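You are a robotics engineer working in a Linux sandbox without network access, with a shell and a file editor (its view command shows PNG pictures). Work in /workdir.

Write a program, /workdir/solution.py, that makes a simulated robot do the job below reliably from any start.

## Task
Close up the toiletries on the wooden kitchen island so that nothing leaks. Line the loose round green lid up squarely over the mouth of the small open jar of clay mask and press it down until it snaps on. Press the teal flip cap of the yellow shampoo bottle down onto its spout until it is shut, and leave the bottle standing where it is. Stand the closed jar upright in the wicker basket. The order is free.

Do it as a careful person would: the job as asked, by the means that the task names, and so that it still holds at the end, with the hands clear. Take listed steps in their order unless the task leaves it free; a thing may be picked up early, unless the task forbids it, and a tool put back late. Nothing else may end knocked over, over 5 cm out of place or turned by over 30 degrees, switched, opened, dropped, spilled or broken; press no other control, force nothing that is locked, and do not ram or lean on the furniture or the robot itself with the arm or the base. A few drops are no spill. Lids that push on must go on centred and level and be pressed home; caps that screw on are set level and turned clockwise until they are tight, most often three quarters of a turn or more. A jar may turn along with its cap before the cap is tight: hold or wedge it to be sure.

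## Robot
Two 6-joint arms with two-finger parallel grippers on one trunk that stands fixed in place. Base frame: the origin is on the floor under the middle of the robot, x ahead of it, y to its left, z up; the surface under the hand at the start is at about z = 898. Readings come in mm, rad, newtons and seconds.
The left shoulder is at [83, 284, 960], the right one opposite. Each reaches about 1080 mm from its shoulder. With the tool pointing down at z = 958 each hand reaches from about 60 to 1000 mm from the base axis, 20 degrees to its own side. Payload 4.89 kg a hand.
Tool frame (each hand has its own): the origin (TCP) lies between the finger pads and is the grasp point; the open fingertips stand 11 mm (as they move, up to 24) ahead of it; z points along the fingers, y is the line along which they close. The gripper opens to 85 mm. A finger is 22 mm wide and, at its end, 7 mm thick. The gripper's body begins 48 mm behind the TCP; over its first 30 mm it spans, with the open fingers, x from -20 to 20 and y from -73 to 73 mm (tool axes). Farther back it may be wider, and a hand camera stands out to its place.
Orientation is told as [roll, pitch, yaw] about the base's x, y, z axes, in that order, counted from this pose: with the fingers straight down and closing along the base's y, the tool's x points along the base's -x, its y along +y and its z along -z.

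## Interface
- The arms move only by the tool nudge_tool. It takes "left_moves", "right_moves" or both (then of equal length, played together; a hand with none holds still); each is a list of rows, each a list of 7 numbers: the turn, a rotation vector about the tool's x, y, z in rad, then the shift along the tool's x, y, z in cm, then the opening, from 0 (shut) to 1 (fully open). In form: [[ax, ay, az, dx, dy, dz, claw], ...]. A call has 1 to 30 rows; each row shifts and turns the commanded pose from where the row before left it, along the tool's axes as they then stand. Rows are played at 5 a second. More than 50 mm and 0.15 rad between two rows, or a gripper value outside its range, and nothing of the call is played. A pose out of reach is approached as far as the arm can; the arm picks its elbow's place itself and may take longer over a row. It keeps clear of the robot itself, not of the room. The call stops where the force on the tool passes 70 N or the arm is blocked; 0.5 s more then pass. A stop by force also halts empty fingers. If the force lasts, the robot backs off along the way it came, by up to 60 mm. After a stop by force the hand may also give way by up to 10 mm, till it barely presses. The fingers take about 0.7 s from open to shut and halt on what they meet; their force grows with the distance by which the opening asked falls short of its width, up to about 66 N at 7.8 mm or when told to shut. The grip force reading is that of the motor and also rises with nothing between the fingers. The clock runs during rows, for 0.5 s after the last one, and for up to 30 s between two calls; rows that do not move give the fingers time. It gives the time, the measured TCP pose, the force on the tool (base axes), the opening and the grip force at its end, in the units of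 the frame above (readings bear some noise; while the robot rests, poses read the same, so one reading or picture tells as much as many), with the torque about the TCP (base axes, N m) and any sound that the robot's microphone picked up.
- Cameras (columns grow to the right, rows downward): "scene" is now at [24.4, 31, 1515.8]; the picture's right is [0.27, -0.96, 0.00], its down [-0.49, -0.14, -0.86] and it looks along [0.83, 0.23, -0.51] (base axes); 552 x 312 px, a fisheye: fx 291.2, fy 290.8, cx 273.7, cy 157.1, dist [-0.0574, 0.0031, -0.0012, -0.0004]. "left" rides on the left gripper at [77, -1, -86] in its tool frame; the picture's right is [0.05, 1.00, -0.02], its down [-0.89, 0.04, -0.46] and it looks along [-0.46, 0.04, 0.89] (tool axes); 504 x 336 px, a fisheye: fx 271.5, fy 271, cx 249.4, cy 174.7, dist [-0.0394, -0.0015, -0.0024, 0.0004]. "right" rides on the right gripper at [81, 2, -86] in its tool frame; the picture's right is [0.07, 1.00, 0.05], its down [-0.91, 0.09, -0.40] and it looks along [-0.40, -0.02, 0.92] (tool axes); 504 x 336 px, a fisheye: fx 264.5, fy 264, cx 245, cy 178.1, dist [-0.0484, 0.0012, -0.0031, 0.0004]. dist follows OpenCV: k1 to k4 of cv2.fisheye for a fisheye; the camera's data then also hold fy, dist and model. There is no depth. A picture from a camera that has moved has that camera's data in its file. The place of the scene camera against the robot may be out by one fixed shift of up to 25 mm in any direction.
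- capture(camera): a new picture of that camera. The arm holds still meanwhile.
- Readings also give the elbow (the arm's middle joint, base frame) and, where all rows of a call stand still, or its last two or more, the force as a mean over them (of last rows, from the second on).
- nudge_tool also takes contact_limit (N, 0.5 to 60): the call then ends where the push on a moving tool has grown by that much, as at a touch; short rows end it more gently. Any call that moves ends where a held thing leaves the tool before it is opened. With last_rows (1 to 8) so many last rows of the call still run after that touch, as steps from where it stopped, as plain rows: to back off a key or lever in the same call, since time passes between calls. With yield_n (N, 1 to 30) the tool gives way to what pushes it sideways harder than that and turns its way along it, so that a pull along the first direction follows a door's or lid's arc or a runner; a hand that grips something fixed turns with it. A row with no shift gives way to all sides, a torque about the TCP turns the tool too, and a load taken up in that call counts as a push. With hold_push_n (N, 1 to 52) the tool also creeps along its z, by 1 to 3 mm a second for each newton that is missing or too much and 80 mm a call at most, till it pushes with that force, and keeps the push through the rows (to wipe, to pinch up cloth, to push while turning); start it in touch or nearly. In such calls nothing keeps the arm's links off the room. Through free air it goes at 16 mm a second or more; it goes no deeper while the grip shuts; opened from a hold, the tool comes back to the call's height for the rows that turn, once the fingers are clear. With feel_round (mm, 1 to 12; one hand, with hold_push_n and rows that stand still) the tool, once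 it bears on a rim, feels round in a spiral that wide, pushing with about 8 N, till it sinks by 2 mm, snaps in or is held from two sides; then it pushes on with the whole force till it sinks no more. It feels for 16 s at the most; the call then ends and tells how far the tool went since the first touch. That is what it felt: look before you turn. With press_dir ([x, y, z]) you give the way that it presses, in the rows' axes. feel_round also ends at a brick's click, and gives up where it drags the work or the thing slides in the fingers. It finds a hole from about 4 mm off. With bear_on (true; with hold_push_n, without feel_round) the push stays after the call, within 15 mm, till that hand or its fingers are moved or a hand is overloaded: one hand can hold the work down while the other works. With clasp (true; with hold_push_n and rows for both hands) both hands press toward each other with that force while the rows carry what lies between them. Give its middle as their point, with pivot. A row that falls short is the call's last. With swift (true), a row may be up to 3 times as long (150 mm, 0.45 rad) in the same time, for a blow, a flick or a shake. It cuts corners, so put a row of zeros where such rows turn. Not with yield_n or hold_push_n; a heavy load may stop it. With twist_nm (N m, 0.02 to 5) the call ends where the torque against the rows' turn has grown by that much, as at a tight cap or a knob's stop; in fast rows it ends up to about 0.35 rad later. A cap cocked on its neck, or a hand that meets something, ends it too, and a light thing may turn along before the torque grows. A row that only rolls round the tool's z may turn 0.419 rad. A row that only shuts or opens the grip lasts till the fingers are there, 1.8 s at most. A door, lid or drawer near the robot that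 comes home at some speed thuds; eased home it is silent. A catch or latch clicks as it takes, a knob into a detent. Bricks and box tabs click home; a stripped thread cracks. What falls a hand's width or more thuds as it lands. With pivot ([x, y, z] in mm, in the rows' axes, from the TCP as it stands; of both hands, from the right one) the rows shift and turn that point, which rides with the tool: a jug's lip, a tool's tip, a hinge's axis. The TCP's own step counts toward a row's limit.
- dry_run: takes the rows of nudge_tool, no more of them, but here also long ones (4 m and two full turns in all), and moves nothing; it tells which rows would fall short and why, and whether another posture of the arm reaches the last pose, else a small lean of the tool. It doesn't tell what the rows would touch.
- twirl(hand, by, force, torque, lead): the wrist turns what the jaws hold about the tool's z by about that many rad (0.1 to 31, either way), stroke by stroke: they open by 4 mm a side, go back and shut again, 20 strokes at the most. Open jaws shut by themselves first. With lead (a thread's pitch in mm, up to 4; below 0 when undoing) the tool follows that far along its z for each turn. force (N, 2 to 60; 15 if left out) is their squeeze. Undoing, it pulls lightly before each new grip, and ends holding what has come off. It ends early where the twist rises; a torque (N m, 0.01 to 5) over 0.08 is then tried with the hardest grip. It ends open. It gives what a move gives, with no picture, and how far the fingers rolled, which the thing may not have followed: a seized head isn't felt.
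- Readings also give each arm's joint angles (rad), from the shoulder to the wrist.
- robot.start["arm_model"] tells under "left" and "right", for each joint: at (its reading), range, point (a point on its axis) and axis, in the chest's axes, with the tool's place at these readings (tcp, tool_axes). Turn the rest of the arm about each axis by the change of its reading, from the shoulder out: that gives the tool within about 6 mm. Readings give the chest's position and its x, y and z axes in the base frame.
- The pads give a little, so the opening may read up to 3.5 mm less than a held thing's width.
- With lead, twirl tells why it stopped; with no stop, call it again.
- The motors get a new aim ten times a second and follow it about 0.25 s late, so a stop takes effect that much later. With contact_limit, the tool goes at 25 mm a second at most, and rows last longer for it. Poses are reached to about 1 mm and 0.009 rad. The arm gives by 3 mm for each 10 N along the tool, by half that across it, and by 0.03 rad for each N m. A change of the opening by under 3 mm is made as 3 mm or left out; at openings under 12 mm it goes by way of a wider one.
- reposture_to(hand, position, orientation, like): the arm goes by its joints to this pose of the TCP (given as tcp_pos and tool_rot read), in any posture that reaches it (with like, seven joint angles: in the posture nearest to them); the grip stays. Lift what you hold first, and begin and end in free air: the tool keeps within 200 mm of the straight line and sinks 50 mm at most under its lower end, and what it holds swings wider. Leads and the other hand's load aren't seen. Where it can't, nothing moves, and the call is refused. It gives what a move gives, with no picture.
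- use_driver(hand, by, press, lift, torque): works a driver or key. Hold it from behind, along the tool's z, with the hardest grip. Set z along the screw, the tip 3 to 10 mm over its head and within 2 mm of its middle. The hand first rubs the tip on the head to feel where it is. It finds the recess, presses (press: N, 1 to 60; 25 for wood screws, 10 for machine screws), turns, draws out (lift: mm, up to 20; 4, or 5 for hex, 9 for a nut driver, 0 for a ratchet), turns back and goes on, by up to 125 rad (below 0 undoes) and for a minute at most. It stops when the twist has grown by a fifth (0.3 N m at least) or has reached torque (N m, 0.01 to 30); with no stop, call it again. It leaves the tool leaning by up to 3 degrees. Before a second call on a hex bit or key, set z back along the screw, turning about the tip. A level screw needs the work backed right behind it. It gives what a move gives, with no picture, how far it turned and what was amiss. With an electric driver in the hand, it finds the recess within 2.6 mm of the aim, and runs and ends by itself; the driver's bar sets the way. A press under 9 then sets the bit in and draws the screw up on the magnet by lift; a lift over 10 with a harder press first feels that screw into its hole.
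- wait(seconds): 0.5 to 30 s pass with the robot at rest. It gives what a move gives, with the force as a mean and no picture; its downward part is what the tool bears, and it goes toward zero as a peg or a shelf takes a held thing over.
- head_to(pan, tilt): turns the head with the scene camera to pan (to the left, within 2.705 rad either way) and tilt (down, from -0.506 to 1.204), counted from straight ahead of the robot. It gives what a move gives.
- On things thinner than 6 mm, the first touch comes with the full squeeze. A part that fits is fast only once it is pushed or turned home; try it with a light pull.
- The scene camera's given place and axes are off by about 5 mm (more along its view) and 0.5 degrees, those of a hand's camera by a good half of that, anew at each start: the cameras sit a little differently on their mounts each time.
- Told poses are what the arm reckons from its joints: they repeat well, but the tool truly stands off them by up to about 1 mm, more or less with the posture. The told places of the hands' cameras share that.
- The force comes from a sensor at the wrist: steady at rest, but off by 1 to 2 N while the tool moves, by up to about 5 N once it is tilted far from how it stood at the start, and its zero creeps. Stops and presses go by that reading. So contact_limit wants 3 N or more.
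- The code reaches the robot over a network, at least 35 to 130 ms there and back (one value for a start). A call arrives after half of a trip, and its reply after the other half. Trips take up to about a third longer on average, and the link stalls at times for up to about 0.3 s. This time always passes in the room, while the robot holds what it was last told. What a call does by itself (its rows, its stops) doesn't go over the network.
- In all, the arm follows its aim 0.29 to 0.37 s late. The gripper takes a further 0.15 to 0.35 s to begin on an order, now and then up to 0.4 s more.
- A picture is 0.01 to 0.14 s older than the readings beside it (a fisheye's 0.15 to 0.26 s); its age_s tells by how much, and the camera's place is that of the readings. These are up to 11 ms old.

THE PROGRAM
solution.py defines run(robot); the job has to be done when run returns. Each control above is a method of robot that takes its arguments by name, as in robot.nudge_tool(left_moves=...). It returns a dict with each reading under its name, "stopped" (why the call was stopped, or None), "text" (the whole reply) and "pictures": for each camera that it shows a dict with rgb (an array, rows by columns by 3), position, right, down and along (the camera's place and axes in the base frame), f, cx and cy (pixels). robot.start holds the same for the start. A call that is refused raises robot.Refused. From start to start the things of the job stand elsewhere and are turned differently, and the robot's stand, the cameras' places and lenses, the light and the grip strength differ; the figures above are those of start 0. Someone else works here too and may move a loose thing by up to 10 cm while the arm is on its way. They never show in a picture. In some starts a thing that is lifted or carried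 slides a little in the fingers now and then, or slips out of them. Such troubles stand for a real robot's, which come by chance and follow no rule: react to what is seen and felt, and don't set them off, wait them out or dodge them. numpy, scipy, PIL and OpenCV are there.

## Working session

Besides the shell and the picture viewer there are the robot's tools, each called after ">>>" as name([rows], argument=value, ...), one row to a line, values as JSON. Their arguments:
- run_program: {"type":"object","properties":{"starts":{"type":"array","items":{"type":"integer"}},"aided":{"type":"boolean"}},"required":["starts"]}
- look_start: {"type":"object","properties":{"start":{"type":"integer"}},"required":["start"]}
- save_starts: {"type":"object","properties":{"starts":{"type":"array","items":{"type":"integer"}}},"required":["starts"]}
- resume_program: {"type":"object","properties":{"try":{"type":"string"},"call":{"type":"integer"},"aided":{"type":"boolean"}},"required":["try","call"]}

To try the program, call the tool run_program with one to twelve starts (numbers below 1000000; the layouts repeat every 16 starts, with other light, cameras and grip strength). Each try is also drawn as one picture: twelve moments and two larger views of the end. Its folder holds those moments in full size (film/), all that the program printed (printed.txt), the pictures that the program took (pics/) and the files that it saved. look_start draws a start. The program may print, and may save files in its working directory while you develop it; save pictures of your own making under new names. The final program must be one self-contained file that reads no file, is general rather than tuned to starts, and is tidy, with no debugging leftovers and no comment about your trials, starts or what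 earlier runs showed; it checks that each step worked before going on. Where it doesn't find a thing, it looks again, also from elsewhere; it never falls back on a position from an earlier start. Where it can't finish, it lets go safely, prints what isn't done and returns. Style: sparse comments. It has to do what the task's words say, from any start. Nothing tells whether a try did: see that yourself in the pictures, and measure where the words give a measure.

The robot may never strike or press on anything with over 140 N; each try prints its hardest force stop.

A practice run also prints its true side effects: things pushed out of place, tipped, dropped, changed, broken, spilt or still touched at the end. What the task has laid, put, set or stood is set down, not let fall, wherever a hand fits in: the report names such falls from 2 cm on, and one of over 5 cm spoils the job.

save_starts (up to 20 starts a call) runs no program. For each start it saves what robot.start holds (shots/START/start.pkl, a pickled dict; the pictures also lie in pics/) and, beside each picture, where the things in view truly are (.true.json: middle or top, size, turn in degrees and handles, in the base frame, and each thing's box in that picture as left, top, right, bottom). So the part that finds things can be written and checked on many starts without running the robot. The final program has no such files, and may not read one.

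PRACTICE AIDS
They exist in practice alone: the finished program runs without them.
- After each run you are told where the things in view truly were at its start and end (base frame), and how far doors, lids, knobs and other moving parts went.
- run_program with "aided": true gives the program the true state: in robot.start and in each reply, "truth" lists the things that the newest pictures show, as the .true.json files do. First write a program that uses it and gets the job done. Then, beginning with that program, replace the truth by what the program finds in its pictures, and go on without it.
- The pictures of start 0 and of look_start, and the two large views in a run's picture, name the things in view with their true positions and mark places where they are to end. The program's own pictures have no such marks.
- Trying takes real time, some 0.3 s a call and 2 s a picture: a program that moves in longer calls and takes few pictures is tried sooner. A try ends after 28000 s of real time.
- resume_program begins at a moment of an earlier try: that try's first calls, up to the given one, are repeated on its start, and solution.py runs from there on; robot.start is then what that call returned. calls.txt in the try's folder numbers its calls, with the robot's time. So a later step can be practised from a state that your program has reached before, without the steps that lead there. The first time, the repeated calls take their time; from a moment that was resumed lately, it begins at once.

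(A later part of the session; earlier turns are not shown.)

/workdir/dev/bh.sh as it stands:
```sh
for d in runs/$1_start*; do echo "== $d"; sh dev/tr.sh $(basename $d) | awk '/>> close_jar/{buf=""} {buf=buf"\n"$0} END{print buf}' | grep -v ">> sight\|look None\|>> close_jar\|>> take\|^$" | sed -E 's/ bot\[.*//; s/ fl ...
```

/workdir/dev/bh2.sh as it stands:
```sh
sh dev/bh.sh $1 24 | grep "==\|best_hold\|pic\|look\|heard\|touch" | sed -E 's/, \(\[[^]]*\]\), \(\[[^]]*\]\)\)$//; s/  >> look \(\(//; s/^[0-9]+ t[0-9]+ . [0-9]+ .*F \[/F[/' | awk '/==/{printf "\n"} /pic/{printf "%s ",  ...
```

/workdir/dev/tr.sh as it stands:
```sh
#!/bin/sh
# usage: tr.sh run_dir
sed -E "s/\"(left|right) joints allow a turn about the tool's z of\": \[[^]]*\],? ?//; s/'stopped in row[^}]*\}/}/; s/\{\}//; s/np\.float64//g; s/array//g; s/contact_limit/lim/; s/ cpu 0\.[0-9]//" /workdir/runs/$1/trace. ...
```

```bash
cd /workdir && sh dev/bh2.sh 047; for f in $(grep -l "leant\|'pop" runs/047*/trace.txt); do echo; echo $f; sh dev/tr.sh $(basename $(dirname $f)) | grep -B3 -A28 "'pop" | grep -v ">> sight\|look None" | sed -E 's/ bot\[.*//; s/ flap\[.*//; s/.press_dir.*\]\} \[/[/' | cut -c1-170; done
```

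```text
== runs/047_start221 >> best_hold ('right', 'jar', 0.0, 0.0, 0.0) t0 [-0.2, 0. , -1.6]) t1 [-0.1, -0.1, -1.7]) t0 [-0.1, -0.1, -1.7]) F[-0.6 0.7 0.6] w 70.4 34 row 12 : touch t0 t0 
== runs/047_start234 >> best_hold ('right', 'jar', -0.83, 0.32, 28.0) t0 [30.8, 0.2, -8.8]) t19 [29.6, 0.2, -9.8]) t19 [29.6, 0.1, -9.7]) F[-0.1 -0.3 -3.1] w 61.6 78 row 12 : touch t0 t0 
== runs/047_start246 >> best_hold ('right', 'jar', -0.4, 0.0, 0.0) t0 [ 2.3, 0.1, -2. ]) t0 [ 2.5, -0.2, -2. ]) t0 [ 2.4, -0.1, -2.1]) F[ 0. -0.4 2.2] w 71.1 75 row 9 : touch t0 t0 
== runs/047_start44 >> best_hold ('right', 'jar', -0.3, 0.0, 0.0) t0 [ 0.7, 0.2, -1.6]) t1 [ 0.8, 0.1, -2. ]) t0 [ 0.8, 0.1, -1.7]) F[0.6 0.5 1.1] w 70.8 24 row 12 : touch t0 t0 
== runs/047_start70 >> best_hold ('right', 'jar', -0.4, 0.0, 0.0) t0 [ 2.7, 0.1, -2.3]) t0 [ 2.9, 0. , -2.2]) t0 [ 2.9, -0.1, -2.1]) F[-0.3 0.4 -0.1] w 70.8 55 row 10 : touch t0 t0 
== runs/047_start71 >> best_hold ('right', 'jar', -0.5, 0.0, 0.0) t0 t0 [ 1.3, -0. , -0.8]) t1 [ 1.4, -0. , -1. ]) t1 [ 1.3, 0.1, -1. ]) F[-0.9 0. -0.1] w 71.6 69 row 14 : touch t0 t0 

runs/047_start234/trace.txt
89 t143 r 14 {'lim': 4} [ 624.5 -181.2  944.4] F [ 0.1  0.6 -0.4] w 85.0 0  
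90 t146 r 1  [ 624.4 -181.3  944.7] F [0.1 0.1 0.1] w 70.9 84  
91 t147 r 1  [ 624.  -181.   984.3] F [-0.4 -1.  -0.5] w 70.9 84 {'heard': 'pop'} 
92 t150 r 10  [ 570.7 -212.8 1060.8] F [ 0.3  0.  -0.8] w 70.9 84  
94 pic 23 lid[571.0, -212.0, 1061.0] t0 jar[624.0, -181.0, 921.0] t0
  >> look (([ 1.9, -0.1, -3.4]), ([ 22.4,   0.1, -52.7]), ([ 571.1, -212.4, 1064.6]))
95 t156 r 19 {'lim': 8} [ 581.9 -206.2  972. ] F [-0.4 -0.9 -1. ] w 70.9 84  
97 pic 24 lid[582.0, -206.0, 972.0] t1 jar[624.0, -181.0, 921.0] t0
  >> look (([ 1.7,  0. , -3.5]), ([ 22.2,   0.2, -52.8]), ([ 582.1, -206.1,  975.9]))
98 t161 r 16 {'lim': 5} [ 624.4 -180.7  954.8] F [ 0.5 -0.4 -0.3] w 70.9 84  
99 t162 r 1  [ 624.3 -180.7  954.9] F [ 0.7 -0.3 -0.4] w 70.9 84  
100 t165 r 12 {'lim': 4} [ 624.2 -181.7  945.7] F [ 0.3 -0.6  1. ] w 70.9 83  stopped in row 10 (right hand): touch
101 t167 r 1 {'hold_push_n': 8, 'feel_round': 3, [ 624.1 -181.3  944.5] F [ 0.1 -1.3  0.4] w 70.9 84 {'the right tool went since the first touch': [-0.1, 0.2, -0.9], 'hea
  >> seat_lid True
102 t168 r 1  [ 624.1 -181.3  944.5] F [ 0.1 -1.4 -0.8] w 85.3 0  
103 t170 r 6  [ 624.2 -181.3 1029.1] F [-0.3 -0.8 -0.6] w 85.3 0  
  >> put_lid_on None
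  !! take the lid does not bear the jar 
  !! stow_jar the lid does not bear the jar 
104 t172 r 5  [ 624.  -181.7 1091.6] F [ 0.  -0.5 -0.6] w 85.3 0  
  >> back_off None
105 t176 r 16  [ 329.7 -520.5 1339.1] F [ 0.5  0.1 -1.1] w 85.3 0  
106 t182 l 23  [ 505.2  -64.2 1231.6] F [-1.5  0.5 -0.5] w 85.3 0  
108 pic 25 lid[624.0, -181.0, 945.0] t0 jar[624.0, -181.0, 921.0] t0
109 t185 l 2  [ 502.7 -127.7 1231. ] F [-1.1  0.7 -0.7] w 85.3 0  
111 pic 26 lid[624.0, -181.0, 945.0] t0 jar[624.0, -181.0, 921.0] t0
112 t189 l 8  [ 651.5  118.5 1232.4] F [-1.7  0.1 -0.6] w 85.3 0  
114 pic 27 lid[624.0, -181.0, 945.0] t0 jar[624.0, -181.0, 921.0] t0
--
161 t258 r 23 {'lim': 4} [ 610.6 -189.1  920.4] F [-0.5  0.  -0.5] w 85.3 0  
162 t261 r 1  [ 610.5 -189.1  920.6] F [-0.4 -0.9 -1. ] w 61.2 84  
163 t268 r 30  [ 610.8 -188.3 1009.9] F [-0.4  0.1 -3.8] w 62.3 83 {'heard': 'pop'} 
164 t270 r 7  [ 610.7 -188.7 1030.6] F [-0.4  0.  -3.6] w 62.3 83  
166 pic 43 lid[637.0, -173.0, 1032.0] t26 jar[622.0, -181.0, 1008.0] t15
  !! look the lid came off the jar 
  !! take the lid came off the jar 
  !! stow_jar the lid came off the jar 
167 t272 r 4  [ 610.4 -188.3 1090.2] F [-1.2  0.2 -3.4] w 62.3 83  
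168 t279 r 27  [ 469.6 -202.6 1037.9] F [ 0.3 -0.5 -3.5] w 62.3 83 {'heard': 'thud'} 
170 pic 44 lid[544.0, -167.0, 901.0] t180 jar[476.0, -198.0, 1013.0] t29
  >> look (([31.7, -0. , -8.3]), ([ 42.3,   0. , -38.7]), ([ 488.6, -191.9, 1062.3]))
171 t285 r 20 {'lim': 6} [ 469.9 -202.3  956.6] F [-0.1 -1.3 -2.7] w 62.3 83  stopped in row 20 (right hand): touch
  !! set_down the jar met something on its way down 
172 t292 r 30  [ 544.5 -173.2 1047.4] F [-0.7 -1.6 -3.4] w 62.3 83  
173 t294 r 4  [ 564.7 -170.9 1037.6] F [-0.1 -0.7 -3.9] w 62.3 82  
175 pic 45 lid[544.0, -167.0, 901.0] t180 jar[571.0, -166.0, 1013.0] t29
  >> look (([31.7, -0. , -8.3]), ([ 42.3,   0. , -38.7]), ([ 583.5, -160.3, 1062.1]))
176 t300 r 20 {'lim': 6} [ 565.6 -170.5  964.3] F [ 0.6 -1.1 -0.9] w 62.3 83  stopped in row 19 (right hand): touch
  !! set_down the jar met something on its way down 
177 t306 r 26  [ 503.6  -79.9 1038.4] F [ 0.4 -0.7 -3.8] w 62.3 83  
179 pic 46 lid[543.0, -167.0, 901.0] t180 jar[509.0, -74.0, 1013.0] t28
  >> look (([31.7, -0. , -8.3]), ([ 42.3,   0. , -38.7]), ([ 518.9,  -64.5, 1062.9]))
180 t312 r 20 {'lim': 6} [505.5 -78.8 955.8] F [-0.5 -1.3 -2.9] w 61.9 82  stopped in row 20 (right hand): touch
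  !! set_down the jar met something on its way down 
181 t313 r 14 {'lim': 4} [505.1 -78.8 955.8] F [-0.1  0.1 -2.2] w 61.9 82  stopped in row 3 (right hand): touch
182 t315 r 1  [505.  -78.8 955.8] F [-0.5 -0.1 -0.5] w 85.3 0  
  >> back_off None cpu 1.2
183 t320 r 21  [ 329.  -520.5 1338. ] F [-0.3 -0.2 -0.2] w 85.3 0  
184 t327 l 28  [ 565.4 -153.6 1293.4] F [-1.  -0.3 -1. ] w 85.3 0  
186 pic 47 lid[543.0, -167.0, 901.0] t180 jar[503.0, -81.0, 921.0] t0
```

```bash
cd /workdir && cat dev/build.sh && wc -l dev/*.py && cat dev/f_job.py
```

```text
cd /workdir; if [ "$1" = final ]; then cat dev/[a-z]_*.py > solution.py; else cat dev/[a-z]_*.py dev/dbg.py "$@" > solution.py; fi; python3 -m py_compile solution.py && wc -l solution.py
   143 dev/a_geom.py
    72 dev/b_view.py
    50 dev/base0.py
    25 dev/body.py
   138 dev/c_map.py
     1 dev/caponly.py
   317 dev/d_find.py
    74 dev/data.py
    49 dev/dbg.py
    16 dev/e1.py
    38 dev/e2.py
    26 dev/e3.py
    30 dev/e4.py
    41 dev/e5.py
   296 dev/e_hand.py
     9 dev/ed.py
    19 dev/exp_base.py
   657 dev/f_job.py
    21 dev/faults.py
    21 dev/faults2.py
    26 dev/flaps.py
    12 dev/grips.py
    13 dev/lay.py
    26 dev/mock.py
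    13 dev/mont.py
    27 dev/mover.py
    13 dev/moves.py
     3 dev/nocap.py
    13 dev/plan.py
    16 dev/rec.py
    20 dev/seat.py
     3 dev/slack.py
    18 dev/stow.py
     9 dev/sumy.py
    74 dev/synth.py
    13 dev/x1.py
    13 dev/x2.py
    19 dev/x3.py
    14 dev/x4.py
    18 dev/x5.py
  2406 total
# ---------------------------------------------------------------- the job

class Hold:
    """How a hand holds the lid or the jar: the tool's lean, and the thing's top and upward axis in the tool frame."""

    def __init__(self, hand, name, lean, yaws=YAWS, swing=0.0):
        self.hand, self.name, self.lean, self.yaws, self.swing = hand, name, lean, yaws, swing
        self.up = tool_axes(0.0, lean)[2]
        self.cost, self.depth, self.tilt = abs(lean) * (150 if name == "lid" else 40), 0.0, 0.0
        if name == "lid":
            self.height, self.top = LID_HEIGHT, self.up * (4.4 - 11 * abs(math.sin(lean))) + (0, 0, 12.5)
        else:
            self.height, self.top = CLOSED_HEIGHT, self.up * 5 + (0, 0, 2)

    def axes(self, yaw):
        """Tool axes that keep the thing level, but for the tilt."""
        return tool_axes(yaw, self.lean + self.tilt) @ turn(np.cross(self.up, tool_axes(0.0, self.lean)[2]))

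    def swung(self):
        """The hold for setting down, once the hand has swung about the line of its grip."""
        if not self.swing:
            return self
        hold = Hold(self.hand, self.name, self.lean + self.swing)
        hold.height, hold.top = 46.0, self.top + 5 * (hold.up - self.up)
        return hold

    def way_up(self, place, rise):
        """The shift that lifts the thing off a place; a high lift draws toward the shoulder, to stay in reach."""
        return UP * rise - heading(self.hand.bearing(place)) * np.interp(rise, (110, 175), (0, 45))

    def rims(self):
        rims = np.concatenate([circle(-UP * depth, LID_RADIUS, 12) for depth in (0, self.height)])
        return self.top + rims @ turn([0, self.tilt, 0]) @ self.axes(0.0)


class BodyHold(Hold):
    """Spares a lid that may not bear the jar: the fingers lean in under its rim, their tips just off the ground.

    Where the arm has no room to lean so far, the jar is set down with a small tilt, on the edge of its foot.
    """

    LEAN, TILTS = -0.83, (0.0, 0.08, 0.16, 0.24, 0.32)

    def __init__(self, hand, tilt):
        super().__init__(hand, "jar", self.LEAN, swing=tilt)
        self.top = (-0.7, 0, CLOSED_HEIGHT - 10.6) @ self.axes(0.0) + (0, 0, fingertip(62))
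        self.cost, self.depth = 250 * tilt - 200, 28.0

    def swung(self):
        hold = copy.copy(self)
        hold.tilt = self.swing
        return hold


class FlapStroke:
    """One stroke that brings the flap over, with the fingers astride the cap.

    The bottle would tip before the hinge turns, so the front finger backs it while the hand rolls about that
    fingertip and the rear finger lifts the flap. A flap that lies far back would jam between closing fingers,
    so they then close only as far as to touch it, and it takes a further stroke.
    """

    JAMS, FOLDED, ROLLED = 1.8, 0.55, 0.68
    HEAD_STARTS = (0.0, 0.07, 0.14)

    def __init__(self, cap, axes, head_start):
        back, hinge, angle = heading(cap[3]), heading(cap[3] - math.pi / 2), cap[4]
        first = np.interp(angle, (1.8, 2.25, 2.6), (0.17 + head_start, head_start, 0))
        depth = np.interp(angle, (2.25, 2.6), (8, 20))
        front = cap[:3] - back * CAP_RADIUS - UP * depth
        room = OPEN - (swing(cap, UP * FLAP_TOP - back * FLAP_END) - front) @ turn(hinge * first) @ back
        if angle + head_start > self.JAMS:
            self.width, fold = OPEN - room + 2 if room > 5.5 else OPEN, 0 * UP
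        else:
            self.width, fold, room = 58.0, -23 * back - 12 * UP, 24.0

        def pose(roll, width, shift=0.0):
            rolled = turn(hinge * roll) @ axes
            tip = (-11 * np.clip(2 * axes[2, 0], -1, 1), -np.sign(axes[:, 1] @ back) * width / 2, fingertip(width))
            return front + shift - rolled @ tip, rolled

        wide, close = -back * min(room - 8, room / 2), -back * max(room / 2, min(room, 4))
        self.above = [pose(first + more, OPEN, wide + UP * (depth + rise)) for more, rise in ((0.4, 70), (0.15, 42))]
        self.astride = [pose(first, OPEN, shift)
                        for shift in (wide + UP * (depth + 11), close + UP * (depth + 6), close)]
        self.rolling = [pose(roll, self.width) for roll in np.linspace(first, self.ROLLED, 12)]
        self.folding = [pose(self.ROLLED, self.width, fold)]
        self.leaving = [pose(self.ROLLED, self.width, fold - 16 * back + UP * rise) for rise in (20, 70)]
        self.poses = self.above + self.astride + self.rolling[3::4] + self.folding + self.leaving


class Job:
    STATIONS = {"left": [(-260, 60), (-110, 250), (70, 290), (70, 60)],
                "right": [(-150, -70), (-120, -270), (90, -290), (150, -70)]}
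    LEANS = {"lid": (0.0, -0.15, 0.15, -0.3, 0.3),
             "jar": (0.0, -0.2, 0.2, -0.3, -0.4, 0.4, -0.5, -0.6, 0.6, -0.7, -0.8, -0.9)}
    FAR, NEAR = 110.0, 42.0

    def __init__(self, robot):
        readings = dict(robot.start)
        self.robot, self.heard = robot, set()
        self.hands = [Hand(robot, name, readings, self.heard) for name in HANDS]
        self.planner = Planner(self.hands)
        self.tops = self.planner.loose
        self.scales = {"lid": 1.0, "jar": 1.0}
        self.level = ROUGH_LEVEL
        self.island = self.basket = self.hold = self.tumbled = None
        self.teal = []
        self.surveys = 0
        self.shut = self.covered = self.snapped = self.slack = self.stowed = False

    def undone(self):
        """The names of the steps that are left, each with its method if it can be taken yet."""
        upright = self.tumbled is None
        steps = (("shut the flip cap", self.shut_cap, self.shut),
                 ("set upright what has tumbled", self.turn_over, upright),
                 ("snap the lid on the jar", upright and self.close_jar, self.snapped),
                 ("stand the closed jar in the basket", upright and self.snapped and self.stow_jar, self.stowed))
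        return [(name, step) for name, step, done in steps if not done]

    # ------------------------------------------------------------ looking round

    def find_island(self):
        for pan, tilt in ((0.0, 0.65), (0.4, 0.8), (-0.4, 0.8)):
            self.robot.head_to(pan=pan, tilt=tilt)
            self.robot.wait(seconds=0.5)
            middle = island_middle(View(self.robot.capture(camera="scene")["pictures"]["scene"]), ROUGH_LEVEL)
            if middle is not None:
                return middle
        raise Trouble("the island is not in sight")

    def survey(self):
        """Map the island and find the things on it, each time from other places."""
        for hand in self.hands:
            self.planner.park(hand)
            hand.grip(OPEN)
        if self.island is None:
            self.island = self.find_island()
        middle = self.island + heading(2.4 * self.surveys) * (60 if self.surveys else 0)
        height = 440 if self.surveys % 2 else 500
        self.surveys += 1
        pairs = []
        for hand in self.hands:
            self.planner.make_way_for(hand)
            views = [view for x, y in self.STATIONS[hand.name]
                     for view in self.planner.pair(hand, middle + (x, y, 0), height)]
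            if views:
                hand.calibrate(views)
            pairs += [Stereo(*both, ROUGH_LEVEL) for both in zip(views[::2], views[1::2])]
        if not pairs:
            raise Trouble("the hands can't get over the island")
        self.take_stock(pairs)

    def take_stock(self, pairs):
        self.level = commonest_height(pairs)
        terrain = Terrain(pairs, self.level)
        self.basket = find_basket(terrain)
        if self.basket is not None:
            walls = abs(self.basket - 2) < 5
            terrain.heights[walls] = np.fmax(terrain.heights[walls], np.nanmedian(terrain.heights[walls]))
        self.teal = teal_places(pairs, self.level)

        def likeliest(find, height):
            finds = [find(pair.views, at_height(pair.eye, self.level + height), 330) for pair in pairs]
            for _, found in sorted(finds, key=lambda find: -find[0]):
                if found is not None and abs(terrain.height_at(found) - height + 3) < 27:
                    return found[:3]
            return None

        tops, tumbled = {"jar": likeliest(find_lid, CLOSED_HEIGHT)}, None
        if tops["jar"] is None:
            tops = {"jar": likeliest(find_jar, JAR_HEIGHT), "lid": likeliest(find_lid, LID_HEIGHT)}
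            if tops["lid"] is None:
                tops["lid"] = tumbled = find_upturned_lid(pairs, self.level)
            if tops["lid"] is None and self.snapped:
                tumbled = find_fallen_jar(pairs, terrain)
                tops = {"jar": tumbled}
        self.tumbled = tumbled if tumbled is not None and tumbled[4] > 1 else None
        self.covered = "lid" not in tops
        self.snapped &= self.covered
        self.tops.clear()
        self.tops.update({name: top[:3] for name, top in tops.items() if top is not None})
        for top in self.tops.values():
            terrain = terrain.trimmed(top, 62, 85)
        self.planner.terrain = terrain

    def top_of(self, name):
        if name not in self.tops:
            raise Trouble(f"the {name} is not in sight")
        return self.tops[name]

    def look(self, hand):
        """A picture; of what the hand holds, the place in the fingers is measured anew and then ruled out."""
        view, hold = hand.picture(), self.hold
        if self.covered and "pop" in self.heard:
            self.note_lid_off()
            raise Trouble("the lid came off the jar")
        if hold:
            tcp, axes = view.tool
            if (hold.name == "lid" or self.covered) and self.tumbled is None:
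                lid = measure_lid([view], tcp + axes @ hold.top, self.scales["lid"], tilt=0.2)
                if lid is None:
                    raise Trouble(f"the {hold.name} is not in the fingers as it should be")
                hold.top, hold.up = (lid[:3] - tcp) @ axes, turn([lid[4], -lid[3], 0])[:, 2] @ axes
                hand.load = hold.rims()
            view.hide(tcp + hand.load @ axes.T)
        return view

    def sight(self, views, name, reach=0, freedom=0.001):
        """Find the lid or the jar in these views, within reach of its known place. Returns how far off it was."""
        top, shows = self.tops[name], "lid" if self.covered else name
        measure, find = (measure_lid, find_lid) if shows == "lid" else (measure_jar, find_jar)
        if self.tumbled is not None:
            found = measure_tumbled(views, [*top, *self.tumbled[3:]])[1]
        else:
            found = measure(views, top, self.scales[shows], freedom)
            if found is None and shows == "lid":
                found = measure(views, top, self.scales[shows], freedom, tilt=0.2)
            if found is None and reach:
                found = find(views, top, reach)[1]
            if found is not None and len(views) > 1:
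                self.scales[shows] = found[-1]
        if found is None or self.planner.terrain.height_at(found) > 40:
            return None
        self.tops[name] = found[:3]
        return flat_distance(found, top)

    def seek(self, hand, name):
        """Look for a thing that has been moved, from over its last place and from round about."""
        for place in (self.tops[name], *circle(self.tops[name], 90, 3)):
            back = heading(hand.bearing(place))
            eyes = [place + UP * height - back * by for by in (0, 60, 130) for height in (320, 390, 460)]
            cost, tcps, axes = self.planner.viewpoints(hand, place, eyes)
            if np.isfinite(cost):
                self.planner.travel(hand, tcps[0], axes)
                if self.sight([self.look(hand)], name, 200) is not None:
                    return
        raise Trouble(f"the {name} is no longer where it was")

    # ------------------------------------------------------------ choosing holds and places

    def best_pose(self, hold, tops, loaded, rise=FAR, extra=0.0, at=()):
        """The best way to have the held thing's top at one of these places, coming from above: cost, top, yaw."""
        yaws = YAWS if loaded else hold.yaws
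        tops, axes = np.reshape(tops, (-1, 3)), hold.axes(yaws)
        if not len(tops):
            return np.inf, None, None
        way = np.outer((0, 0.3, 0.65, 1), hold.way_up(tops[0], rise) + UP * (0 if loaded else hold.depth))
        tcps = (tops[:, None] - axes @ hold.top).reshape(-1, 1, 3) + way
        costs = self.planner.rate(hold.hand, tcps, np.tile(axes, (len(tops), 1, 1)), width=OPEN, alone=True,
                                  load=hold.rims() if loaded else [], at=(hold.name, *at))
        costs = costs.reshape(len(tops), -1) + np.reshape(extra, (-1, 1))
        place, yaw = np.unravel_index(np.argmin(costs), costs.shape)
        return costs[place, yaw], tops[place], yaws[yaw]

    def best_hold(self, name, tops, holds=None, **how):
        """The best hold for taking the thing to one of these places, or None if no hand can."""
        if holds is None:
            holds = [Hold(hand, name, lean) for hand in self.hands for lean in self.LEANS[name]]
            if self.snapped and self.slack:
                holds += [BodyHold(hand, tilt) for hand in self.hands for tilt in BodyHold.TILTS]
        costs = []
        for hold in holds:
            cost = self.best_pose(hold, self.top_of(name), False)[0] + hold.cost
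            costs.append(cost + self.best_pose(hold.swung(), tops, True, **how)[0] if np.isfinite(cost) else cost)
        return holds[np.argmin(costs)] if np.isfinite(min(costs)) else None

    def free_places(self, height, *shunned):
        """Roomy places on the island that both hands reach."""
        terrain = self.planner.terrain
        free = (terrain.inland > 90) & (terrain.distance(terrain.grid + UP * 20) > 80)
        for hand in self.hands:
            free &= flat_distance(terrain.grid, hand.arm.base) < 800
        for place in (*self.tops.values(), *shunned):
            free &= flat_distance(terrain.grid, place) > 110
< truncated lines 319-362 >
...imit=4)
            if not touched or hand.pose()[0][2] > (tcp - growth)[2] + 5:
                raise Trouble("the fingers did not come down beside the lid")
            hand.shift(growth)
        elif hand.follow([(tcp + UP * 30, axes), (tcp, axes)], 3, contact_limit=4):
            raise Trouble(f"the fingers did not come down beside the {name}")
        hand.grip(0.0 if name == "lid" or self.covered else 2 * JAR_RADIUS * self.scales["jar"] - 5)
        if not hand.grips():
            raise Trouble(f"the fingers missed the {name}")
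        hold.top = (self.tops.pop(name) - hand.pose()[0]) @ axes * (1, 0, 1)
        self.hold, hand.load = hold, hold.rims()
        hand.pace = 25.0 if not self.covered else 6.0 if self.slack else 12.0

    def take(self, plan):
        """Lift the lid or the jar and return the hold. If it has slid in the fingers, put it back and take it anew."""
        hand, name = plan.hand, plan.name
        for _ in range(5):
            hold = copy.copy(plan)
            self.grasp(hold)
            tcp, axes = hand.pose()
            top = hold.top
            if self.covered and not self.slack and self.tumbled is None:
                self.try_lid()
            if hand.follow([(at_height(hand.aim[0], tcp[2] + self.FAR), hand.aim[1])], hand.pace / 2):
                raise Trouble(f"the {name} did not come up")
            self.look(hand)
            if np.linalg.norm(hold.top - top) < (2.5 if name == "lid" else 6):
                return hold
            if not hand.follow([(tcp + UP * 22, axes)], 15):
                hand.follow([(tcp, axes)], 2, contact_limit=4)
            if not hand.grips():
                raise Trouble(f"the {name} slipped out of the fingers")
            self.let_go()
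            hand.rise_to(tcp[2] + self.FAR)
        raise Trouble(f"the {name} keeps sliding in the fingers")

    def try_lid(self):
        """A brisk little lift shows whether the lid bears the jar. If it comes off instead, it goes back on."""
        hand = self.hold.hand
        tcp, axes = hand.pose()
        hand.shift(UP * 40, 45)
        if "pop" in self.heard:
            self.tops["jar"] = tcp + axes @ self.hold.top - UP * (CLOSED_HEIGHT - JAR_HEIGHT)
            self.note_lid_off()
            self.put_lid_on(self.hold)
            raise Trouble("the lid does not bear the jar")

    def note_lid_off(self):
        self.covered, self.snapped, self.slack = False, False, True
        self.heard.clear()
        if self.hold and not isinstance(self.hold, BodyHold):
            self.hold.name, self.hold.height = "lid", LID_HEIGHT
            self.hold.hand.load = self.hold.rims()

    def let_go(self):
        hold, self.hold = self.hold, None
        tcp, axes = hold.hand.pose()
        hold.hand.grip(OPEN)
        hold.hand.load = []
        self.tops["jar" if self.covered else hold.name] = tcp + axes @ hold.top

    def set_down(self, tops, rise=FAR, extra=0.0):
        self.hold = hold = self.hold.swung()
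        hand = hold.hand
        cost, top, yaw = self.best_pose(hold, tops, True, rise, extra)
        if np.isinf(cost):
            raise Trouble(f"there is no room to set the {hold.name} down")

        def over(height):
            return top - hold.axes(yaw) @ hold.top + hold.way_up(top, height), hold.axes(yaw)

        self.planner.travel(hand, *over(rise))
        self.look(hand)
        if hand.follow([over(rise), over(20)], 5, contact_limit=6):
            raise Trouble(f"the {hold.name} met something on its way down")
        self.look(hand)
        if not hand.follow([over(15), over(-14)], 2, contact_limit=4):
            if self.covered:
                self.note_lid_off()
            raise Trouble(f"the {hold.name} found nothing to stand on")
        self.let_go()
        hand.follow([over(30 + hold.depth), over(rise)], 15)
        if self.tumbled is None and self.sight([self.look(hand)], hold.name, 60) is None:
            raise Trouble(f"the {hold.name} does not stand where it was set")

    def bring_out_jar(self):
        places = self.free_places(CLOSED_HEIGHT)
        hold = self.best_hold("jar", places)
        if hold is None:
            raise Trouble("no hand can get at the jar")
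        self.take(hold)
        self.set_down(places)

    def turn_over(self):
        """Give what has tumbled a good quarter turn, from which the lid topples on; lacking room, bring it out."""
        name, (way, tilt) = "jar" if self.covered else "lid", self.tumbled[3:5]
        by = 1.85 if name == "lid" else min(tilt, math.pi - ON_ITS_SIDE)
        for share, steepest in ((1, 1.11), (0, 1.8)):
            holds = [Hold(hand, name, lean, YAWS if tilt > 2.3 else np.array([yaw]), share * swing)
                     for hand in self.hands for yaw, swing in ((way, by), (way + math.pi, -by))
                     for lean in np.arange(-1.05, 0.7, 0.1) if abs(lean + swing) < steepest]
            places = self.free_places(holds[0].swung().height)
            plan = self.best_hold(name, places, holds)
            if plan:
                self.take(plan)
                self.set_down(places)
                self.survey()
                return
        raise Trouble(f"no hand can get at the {name}")

    # ------------------------------------------------------------ the lid

    def take_lid(self):
        if not self.best_hold("lid", self.top_of("jar"), at=("jar",)):
            self.bring_out_jar()
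        plan = self.best_hold("lid", self.top_of("jar"), at=("jar",))
        if plan is None:
            raise Trouble("no hand can take the lid to the jar")
        return self.take(plan)

    def put_lid_on(self, hold):
        hand = hold.hand
        for tries_left in (3, 2, 1, 0):
            if self.seat_lid(hold) or not tries_left:
                break
            hand.rise_to(hand.pose()[0][2] + 80)
        self.covered, self.snapped = True, hand.press_home("snap", (8,))
        self.let_go()
        hand.rise_to(hand.pose()[0][2] + 85)

    def seat_lid(self, hold):
        """Line the lid up over the mouth and lower it. Returns whether it went down round the rim."""
        hand = hold.hand

        def over(yaw, gap, aside=0.0):
            axes = hold.axes(yaw)
            return self.tops["jar"] + UP * (LID_HEIGHT + gap) + heading(yaw) * aside - axes @ hold.top, axes

        def stations(yaw):
            # Held aside as far as there is room, the lid hides less of the jar.
            for aside in (48, 36, 24, 12, 0):
                poses = [over(yaw, self.FAR, 1.3 * aside), over(yaw, 20, aside)]
                tcps = np.linspace(poses[0][0], poses[1][0], 4)
                if self.planner.rate(hand, tcps[None], poses[0][1][None], at=("jar",))[0] < 70:
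                    break
            return poses

        def sunk(depth):
            return hand.pose()[0][2] < over(yaw, -depth)[0][2] or "snap" in self.heard

        yaw = self.close_in(hold, "jar", stations)
        hand.follow([over(yaw, 16), over(yaw, 5)], 4, contact_limit=5)
        hand.true_up(over(yaw, 5)[0])
        self.heard.clear()
        if not hand.shift(-UP * 17, 1.5, contact_limit=4):
            raise Trouble("the lid did not meet the jar")
        if not sunk(5.3):
            hand.stay(1, hold_push_n=8, feel_round=3, press_dir=(-hand.aim[1][2]).tolist())
        return sunk(3.3)

    def press_lid(self):
        def pressing(axes):
            return pressing_poses(self.top_of("jar"), axes)

        hand, choice = self.planner.begin(pressing, YAWS, width=0.0, at=("jar",))
        if self.lid_lies_level(hand):
            snapped = hand.press_with_tips(pressing(*choice), "snap")
            self.snapped = self.lid_lies_level(hand) and snapped

    def lid_lies_level(self, hand):
        lid = measure_lid([hand.picture()], self.tops["jar"], self.scales["lid"], tilt=0.2)
        if lid is None or flat_distance(lid, self.tops["jar"]) > 12:
            raise Trouble("the jar is no longer where it was")
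        self.tops["jar"] = lid[:3]
        return np.hypot(*lid[3:5]) < 0.07

    def close_jar(self):
        if not self.covered:
            self.put_lid_on(self.take_lid())
        if not self.snapped:
            self.press_lid()
        if not self.snapped:
            # Without a snap, lifting the jar by its lid shows whether that is fast.
            self.bring_out_jar()
            self.snapped = True

    # ------------------------------------------------------------ the basket

    def stow_jar(self):
        if self.basket is None:
            raise Trouble("the basket is not in sight")
        inset = self.basket[::2, ::2]
        places = self.planner.terrain.grid[::2, ::2][inset > 68] + UP * (CLOSED_HEIGHT + 3)
        how = {"rise": 175.0, "extra": np.maximum(110 - inset[inset > 68], 0) / 4}
        if not self.best_hold("jar", places, **how):
            self.bring_out_jar()
        hold = self.best_hold("jar", places, **how)
        if hold is None:
            raise Trouble("no hand can take the jar to the basket")
        self.take(hold)
        self.set_down(places, **how)
        if not shows_wicker(hold.hand.picture(), self.tops["jar"] - UP * CLOSED_HEIGHT):
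            self.survey()
        inside = self.basket is not None and self.basket[self.planner.terrain.cell(self.top_of("jar"))] > 0
        self.stowed = inside and self.snapped and self.tumbled is None

    # ------------------------------------------------------------ the flip cap

    def view_cap(self):
        """Measure the cap from above and then along its hinge."""
        for place in self.teal:
            hand = min(self.hands, key=lambda hand: flat_distance(hand.arm.base, place))
            self.planner.make_way_for(hand)
            back, views, cap = -heading(hand.bearing(place)), [], None
            eyes = [place + UP * up + back * by for by in (30, 80, 140) for up in (220, 280)]
            while len(views) < 2:
                cost, tcps, axes = self.planner.viewpoints(hand, place, eyes)
                if np.isinf(cost):
                    break
                self.planner.travel(hand, tcps[0], axes)
                views.append(hand.picture())
                cap = find_cap(views, place, 20)
                if cap is None:
                    break
                side = heading(cap[3] + math.pi / 2)
                side *= np.sign(side @ back)
                eyes = [place + UP * up + side * by for by in (150, -150) for up in (110, 160, 220)]
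            if cap is not None and self.planner.terrain.height_at(cap) > DECK_HEIGHT / 2:
                return fit(cap_shape, cap, [10, 10, 3, 0.2, 0.4, 0.02], views, (3.0, 2.0))[0]
        raise Trouble("the flip cap is not in sight")

    def recheck_cap(self, hand, cap, tolerance=0.3):
        """Bring the cap's place up to date, and its flap's angle if that is out by more than the tolerance."""
        seen = measure_flap(hand.picture(), cap)
        if seen is None or flat_distance(seen, cap) > 8:
            raise Trouble("the shampoo bottle is no longer where it was")
        cap[:2] = seen[:2]
        if abs(seen[4] - cap[4]) > tolerance:
            cap[4] = seen[4]

    def go_to_cap(self, cap, width, path, yaws, *options):
        terrain = self.planner.terrain.trimmed(cap[:3] + heading(cap[3]) * 14, 66, DECK_HEIGHT + 65, DECK_HEIGHT - 70)
        hand, choice = self.planner.begin(path, cap[3] + yaws, *options, width=width, terrain=terrain)
        self.recheck_cap(hand, cap)
        return hand, choice

    def fold_flap(self, cap):
        hand, choice = self.go_to_cap(cap, OPEN, lambda *choice: FlapStroke(cap, *choice).poses,
                                      YAWS[6::12], FlapStroke.HEAD_STARTS)

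        def move(poses):
            if hand.follow(poses, 4, contact_limit=8):
                raise Trouble("the hand met something at the flip cap")

        move(FlapStroke(cap, *choice).above)
        self.recheck_cap(hand, cap)
        stroke = FlapStroke(cap, *choice)
        move(stroke.astride)
        self.recheck_cap(hand, cap)
        hand.grip(stroke.width)
        move(stroke.rolling)
        hand.follow(stroke.folding, 3, contact_limit=6)
        hand.grip(OPEN)
        hand.follow(stroke.leaving, 8)
        self.recheck_cap(hand, cap, 0)

    def press_flap(self, cap):
        def pressing(axes):
            back = heading(cap[3])
            return pressing_poses(cap[:3] - 15 * back + UP * (FLAP_TOP + 2), axes, 18 * back)

        hand, choice = self.go_to_cap(cap, 0.0, pressing, YAWS)
        if cap[4] < FlapStroke.FOLDED:
            clicked = hand.press_with_tips(pressing(*choice), "click")
            self.recheck_cap(hand, cap, 0)
            self.shut = clicked and cap[4] < 0.25

    def shut_cap(self):
        cap = self.view_cap()
        for _ in range(6):
            if cap[4] < FlapStroke.FOLDED:
                self.press_flap(cap)
            else:
                self.heard.discard("click")
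                self.fold_flap(cap)
            if self.shut:
                return
        raise Trouble("the flip cap did not click shut")

    # ------------------------------------------------------------ getting out of trouble

    def still_holds(self):
        if self.hold and not self.hold.hand.grips():
            self.hold.hand.load, self.hold = [], None
        return self.hold is not None

    def back_off(self):
        """Lift the hands clear and set down whatever is still held."""
        for hand in self.hands:
            if hand.width() > 5 and not (self.still_holds() and self.hold.hand is hand):
                hand.grip(OPEN)
            z = hand.pose()[0][2]
            if z < self.level + 300:
                hand.rise_to(max(z + 50, self.level + 190))
        for _ in range(3):
            if self.still_holds():
                with contextlib.suppress(Trouble):
                    self.set_down(self.free_places(self.hold.height, self.hold.hand.aim[0]))
        if self.still_holds():
            hand = self.hold.hand
            z = hand.pose()[0][2]
            hand.shift(UP * (self.level - z), 4, contact_limit=4)
            self.let_go()
            hand.rise_to(z)


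def run(robot):
    job = Job(robot)
    mishaps = (Trouble, robot.Refused, ValueError)
    attempts, lost = collections.Counter(), True
    while ready := [(name, step) for name, step in job.undone() if step and attempts[name] < 6]:
        name, step = ready[0]
        try:
            if lost:
                job.survey()
            else:
                step()
                attempts[name] += 1
            lost = False
        except mishaps as trouble:
            print(f"Trouble in trying to {name}: {trouble}")
            attempts[name] += 1
            lost = True
            with contextlib.suppress(*mishaps):
                job.back_off()
    for hand in job.hands:
        with contextlib.suppress(*mishaps):
            job.planner.park(hand)
    print("Not done: " + "; ".join(name for name, _ in job.undone()) if job.undone() else "Done.")
```

```bash
cd /workdir && sed -n 270,330p dev/f_job.py; diff bak/final028.py <(cat dev/[a-z]_*.py) | wc -l
```

```text
        terrain = self.planner.terrain
        free = (terrain.inland > 90) & (terrain.distance(terrain.grid + UP * 20) > 80)
        for hand in self.hands:
            free &= flat_distance(terrain.grid, hand.arm.base) < 800
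        for place in (*self.tops.values(), *shunned):
            free &= flat_distance(terrain.grid, place) > 110
        if self.basket is not None:
            free &= self.basket < 0
        return np.array([at_height(place, self.level + height) for place in terrain.grid[::4, ::4][free[::4, ::4]]])

    # ------------------------------------------------------------ taking and setting down

    def close_in(self, hold, name, stations):
        """Come up to the lid or the jar, looking from far and from near and following it if it is moved."""
        hand = hold.hand
        self.planner.make_way_for(hand)
        for _ in range(6):
            cost, _, yaw = self.best_pose(hold, self.tops[name], hold is self.hold, at=(name,))
            if np.isinf(cost):
                raise Trouble(f"the hand has no room at the {name}")
            self.planner.travel(hand, *stations(yaw)[0])
            first = self.look(hand)
            off = self.sight([first], name, 150)
            if off is None:
                self.seek(hand, name)
            elif off < 12:
                far, near = stations(yaw)
                if hand.follow([near], 5, contact_limit=8):
                    raise Trouble(f"the hand met something on its way to the {name}")
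                second = self.look(hand)
                off = self.sight([second], name)
                if off is not None and off < 4 and self.sight([first, second], name, freedom=0.01) is not None:
                    return yaw
                hand.follow([far], 20)
        raise Trouble(f"the {name} does not stay in sight")

    def grasp(self, hold):
        hand, name = hold.hand, hold.name

        def stations(yaw):
            axes = hold.axes(yaw)
            return [(self.tops[name] - axes @ hold.top + UP * (hold.depth + rise), axes)
                    for rise in (self.FAR, self.NEAR)]

        axes = hold.axes(self.close_in(hold, name, stations))
        tcp = self.tops[name] - axes @ hold.top
        if name == "lid" and self.tops[name][2] < self.level + 30:
            # The open fingers feel for the surface, then rise by what they grow in shutting.
            growth = (fingertip(2 * LID_RADIUS) - fingertip(OPEN) + 1) * UP
            touched = hand.follow([(tcp + UP * 20, axes), (tcp - growth - UP * 8, axes)], 2, contact_limit=4)
            if not touched or hand.pose()[0][2] > (tcp - growth)[2] + 5:
                raise Trouble("the fingers did not come down beside the lid")
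            hand.shift(growth)
        elif hand.follow([(tcp + UP * 30, axes), (tcp, axes)], 3, contact_limit=4):
            raise Trouble(f"the fingers did not come down beside the {name}")
        hand.grip(0.0 if name == "lid" or self.covered else 2 * JAR_RADIUS * self.scales["jar"] - 5)
        if not hand.grips():
            raise Trouble(f"the fingers missed the {name}")
        hold.top = (self.tops.pop(name) - hand.pose()[0]) @ axes * (1, 0, 1)
        self.hold, hand.load = hold, hold.rims()
        hand.pace = 25.0 if not self.covered else 6.0 if self.slack else 12.0
285
```

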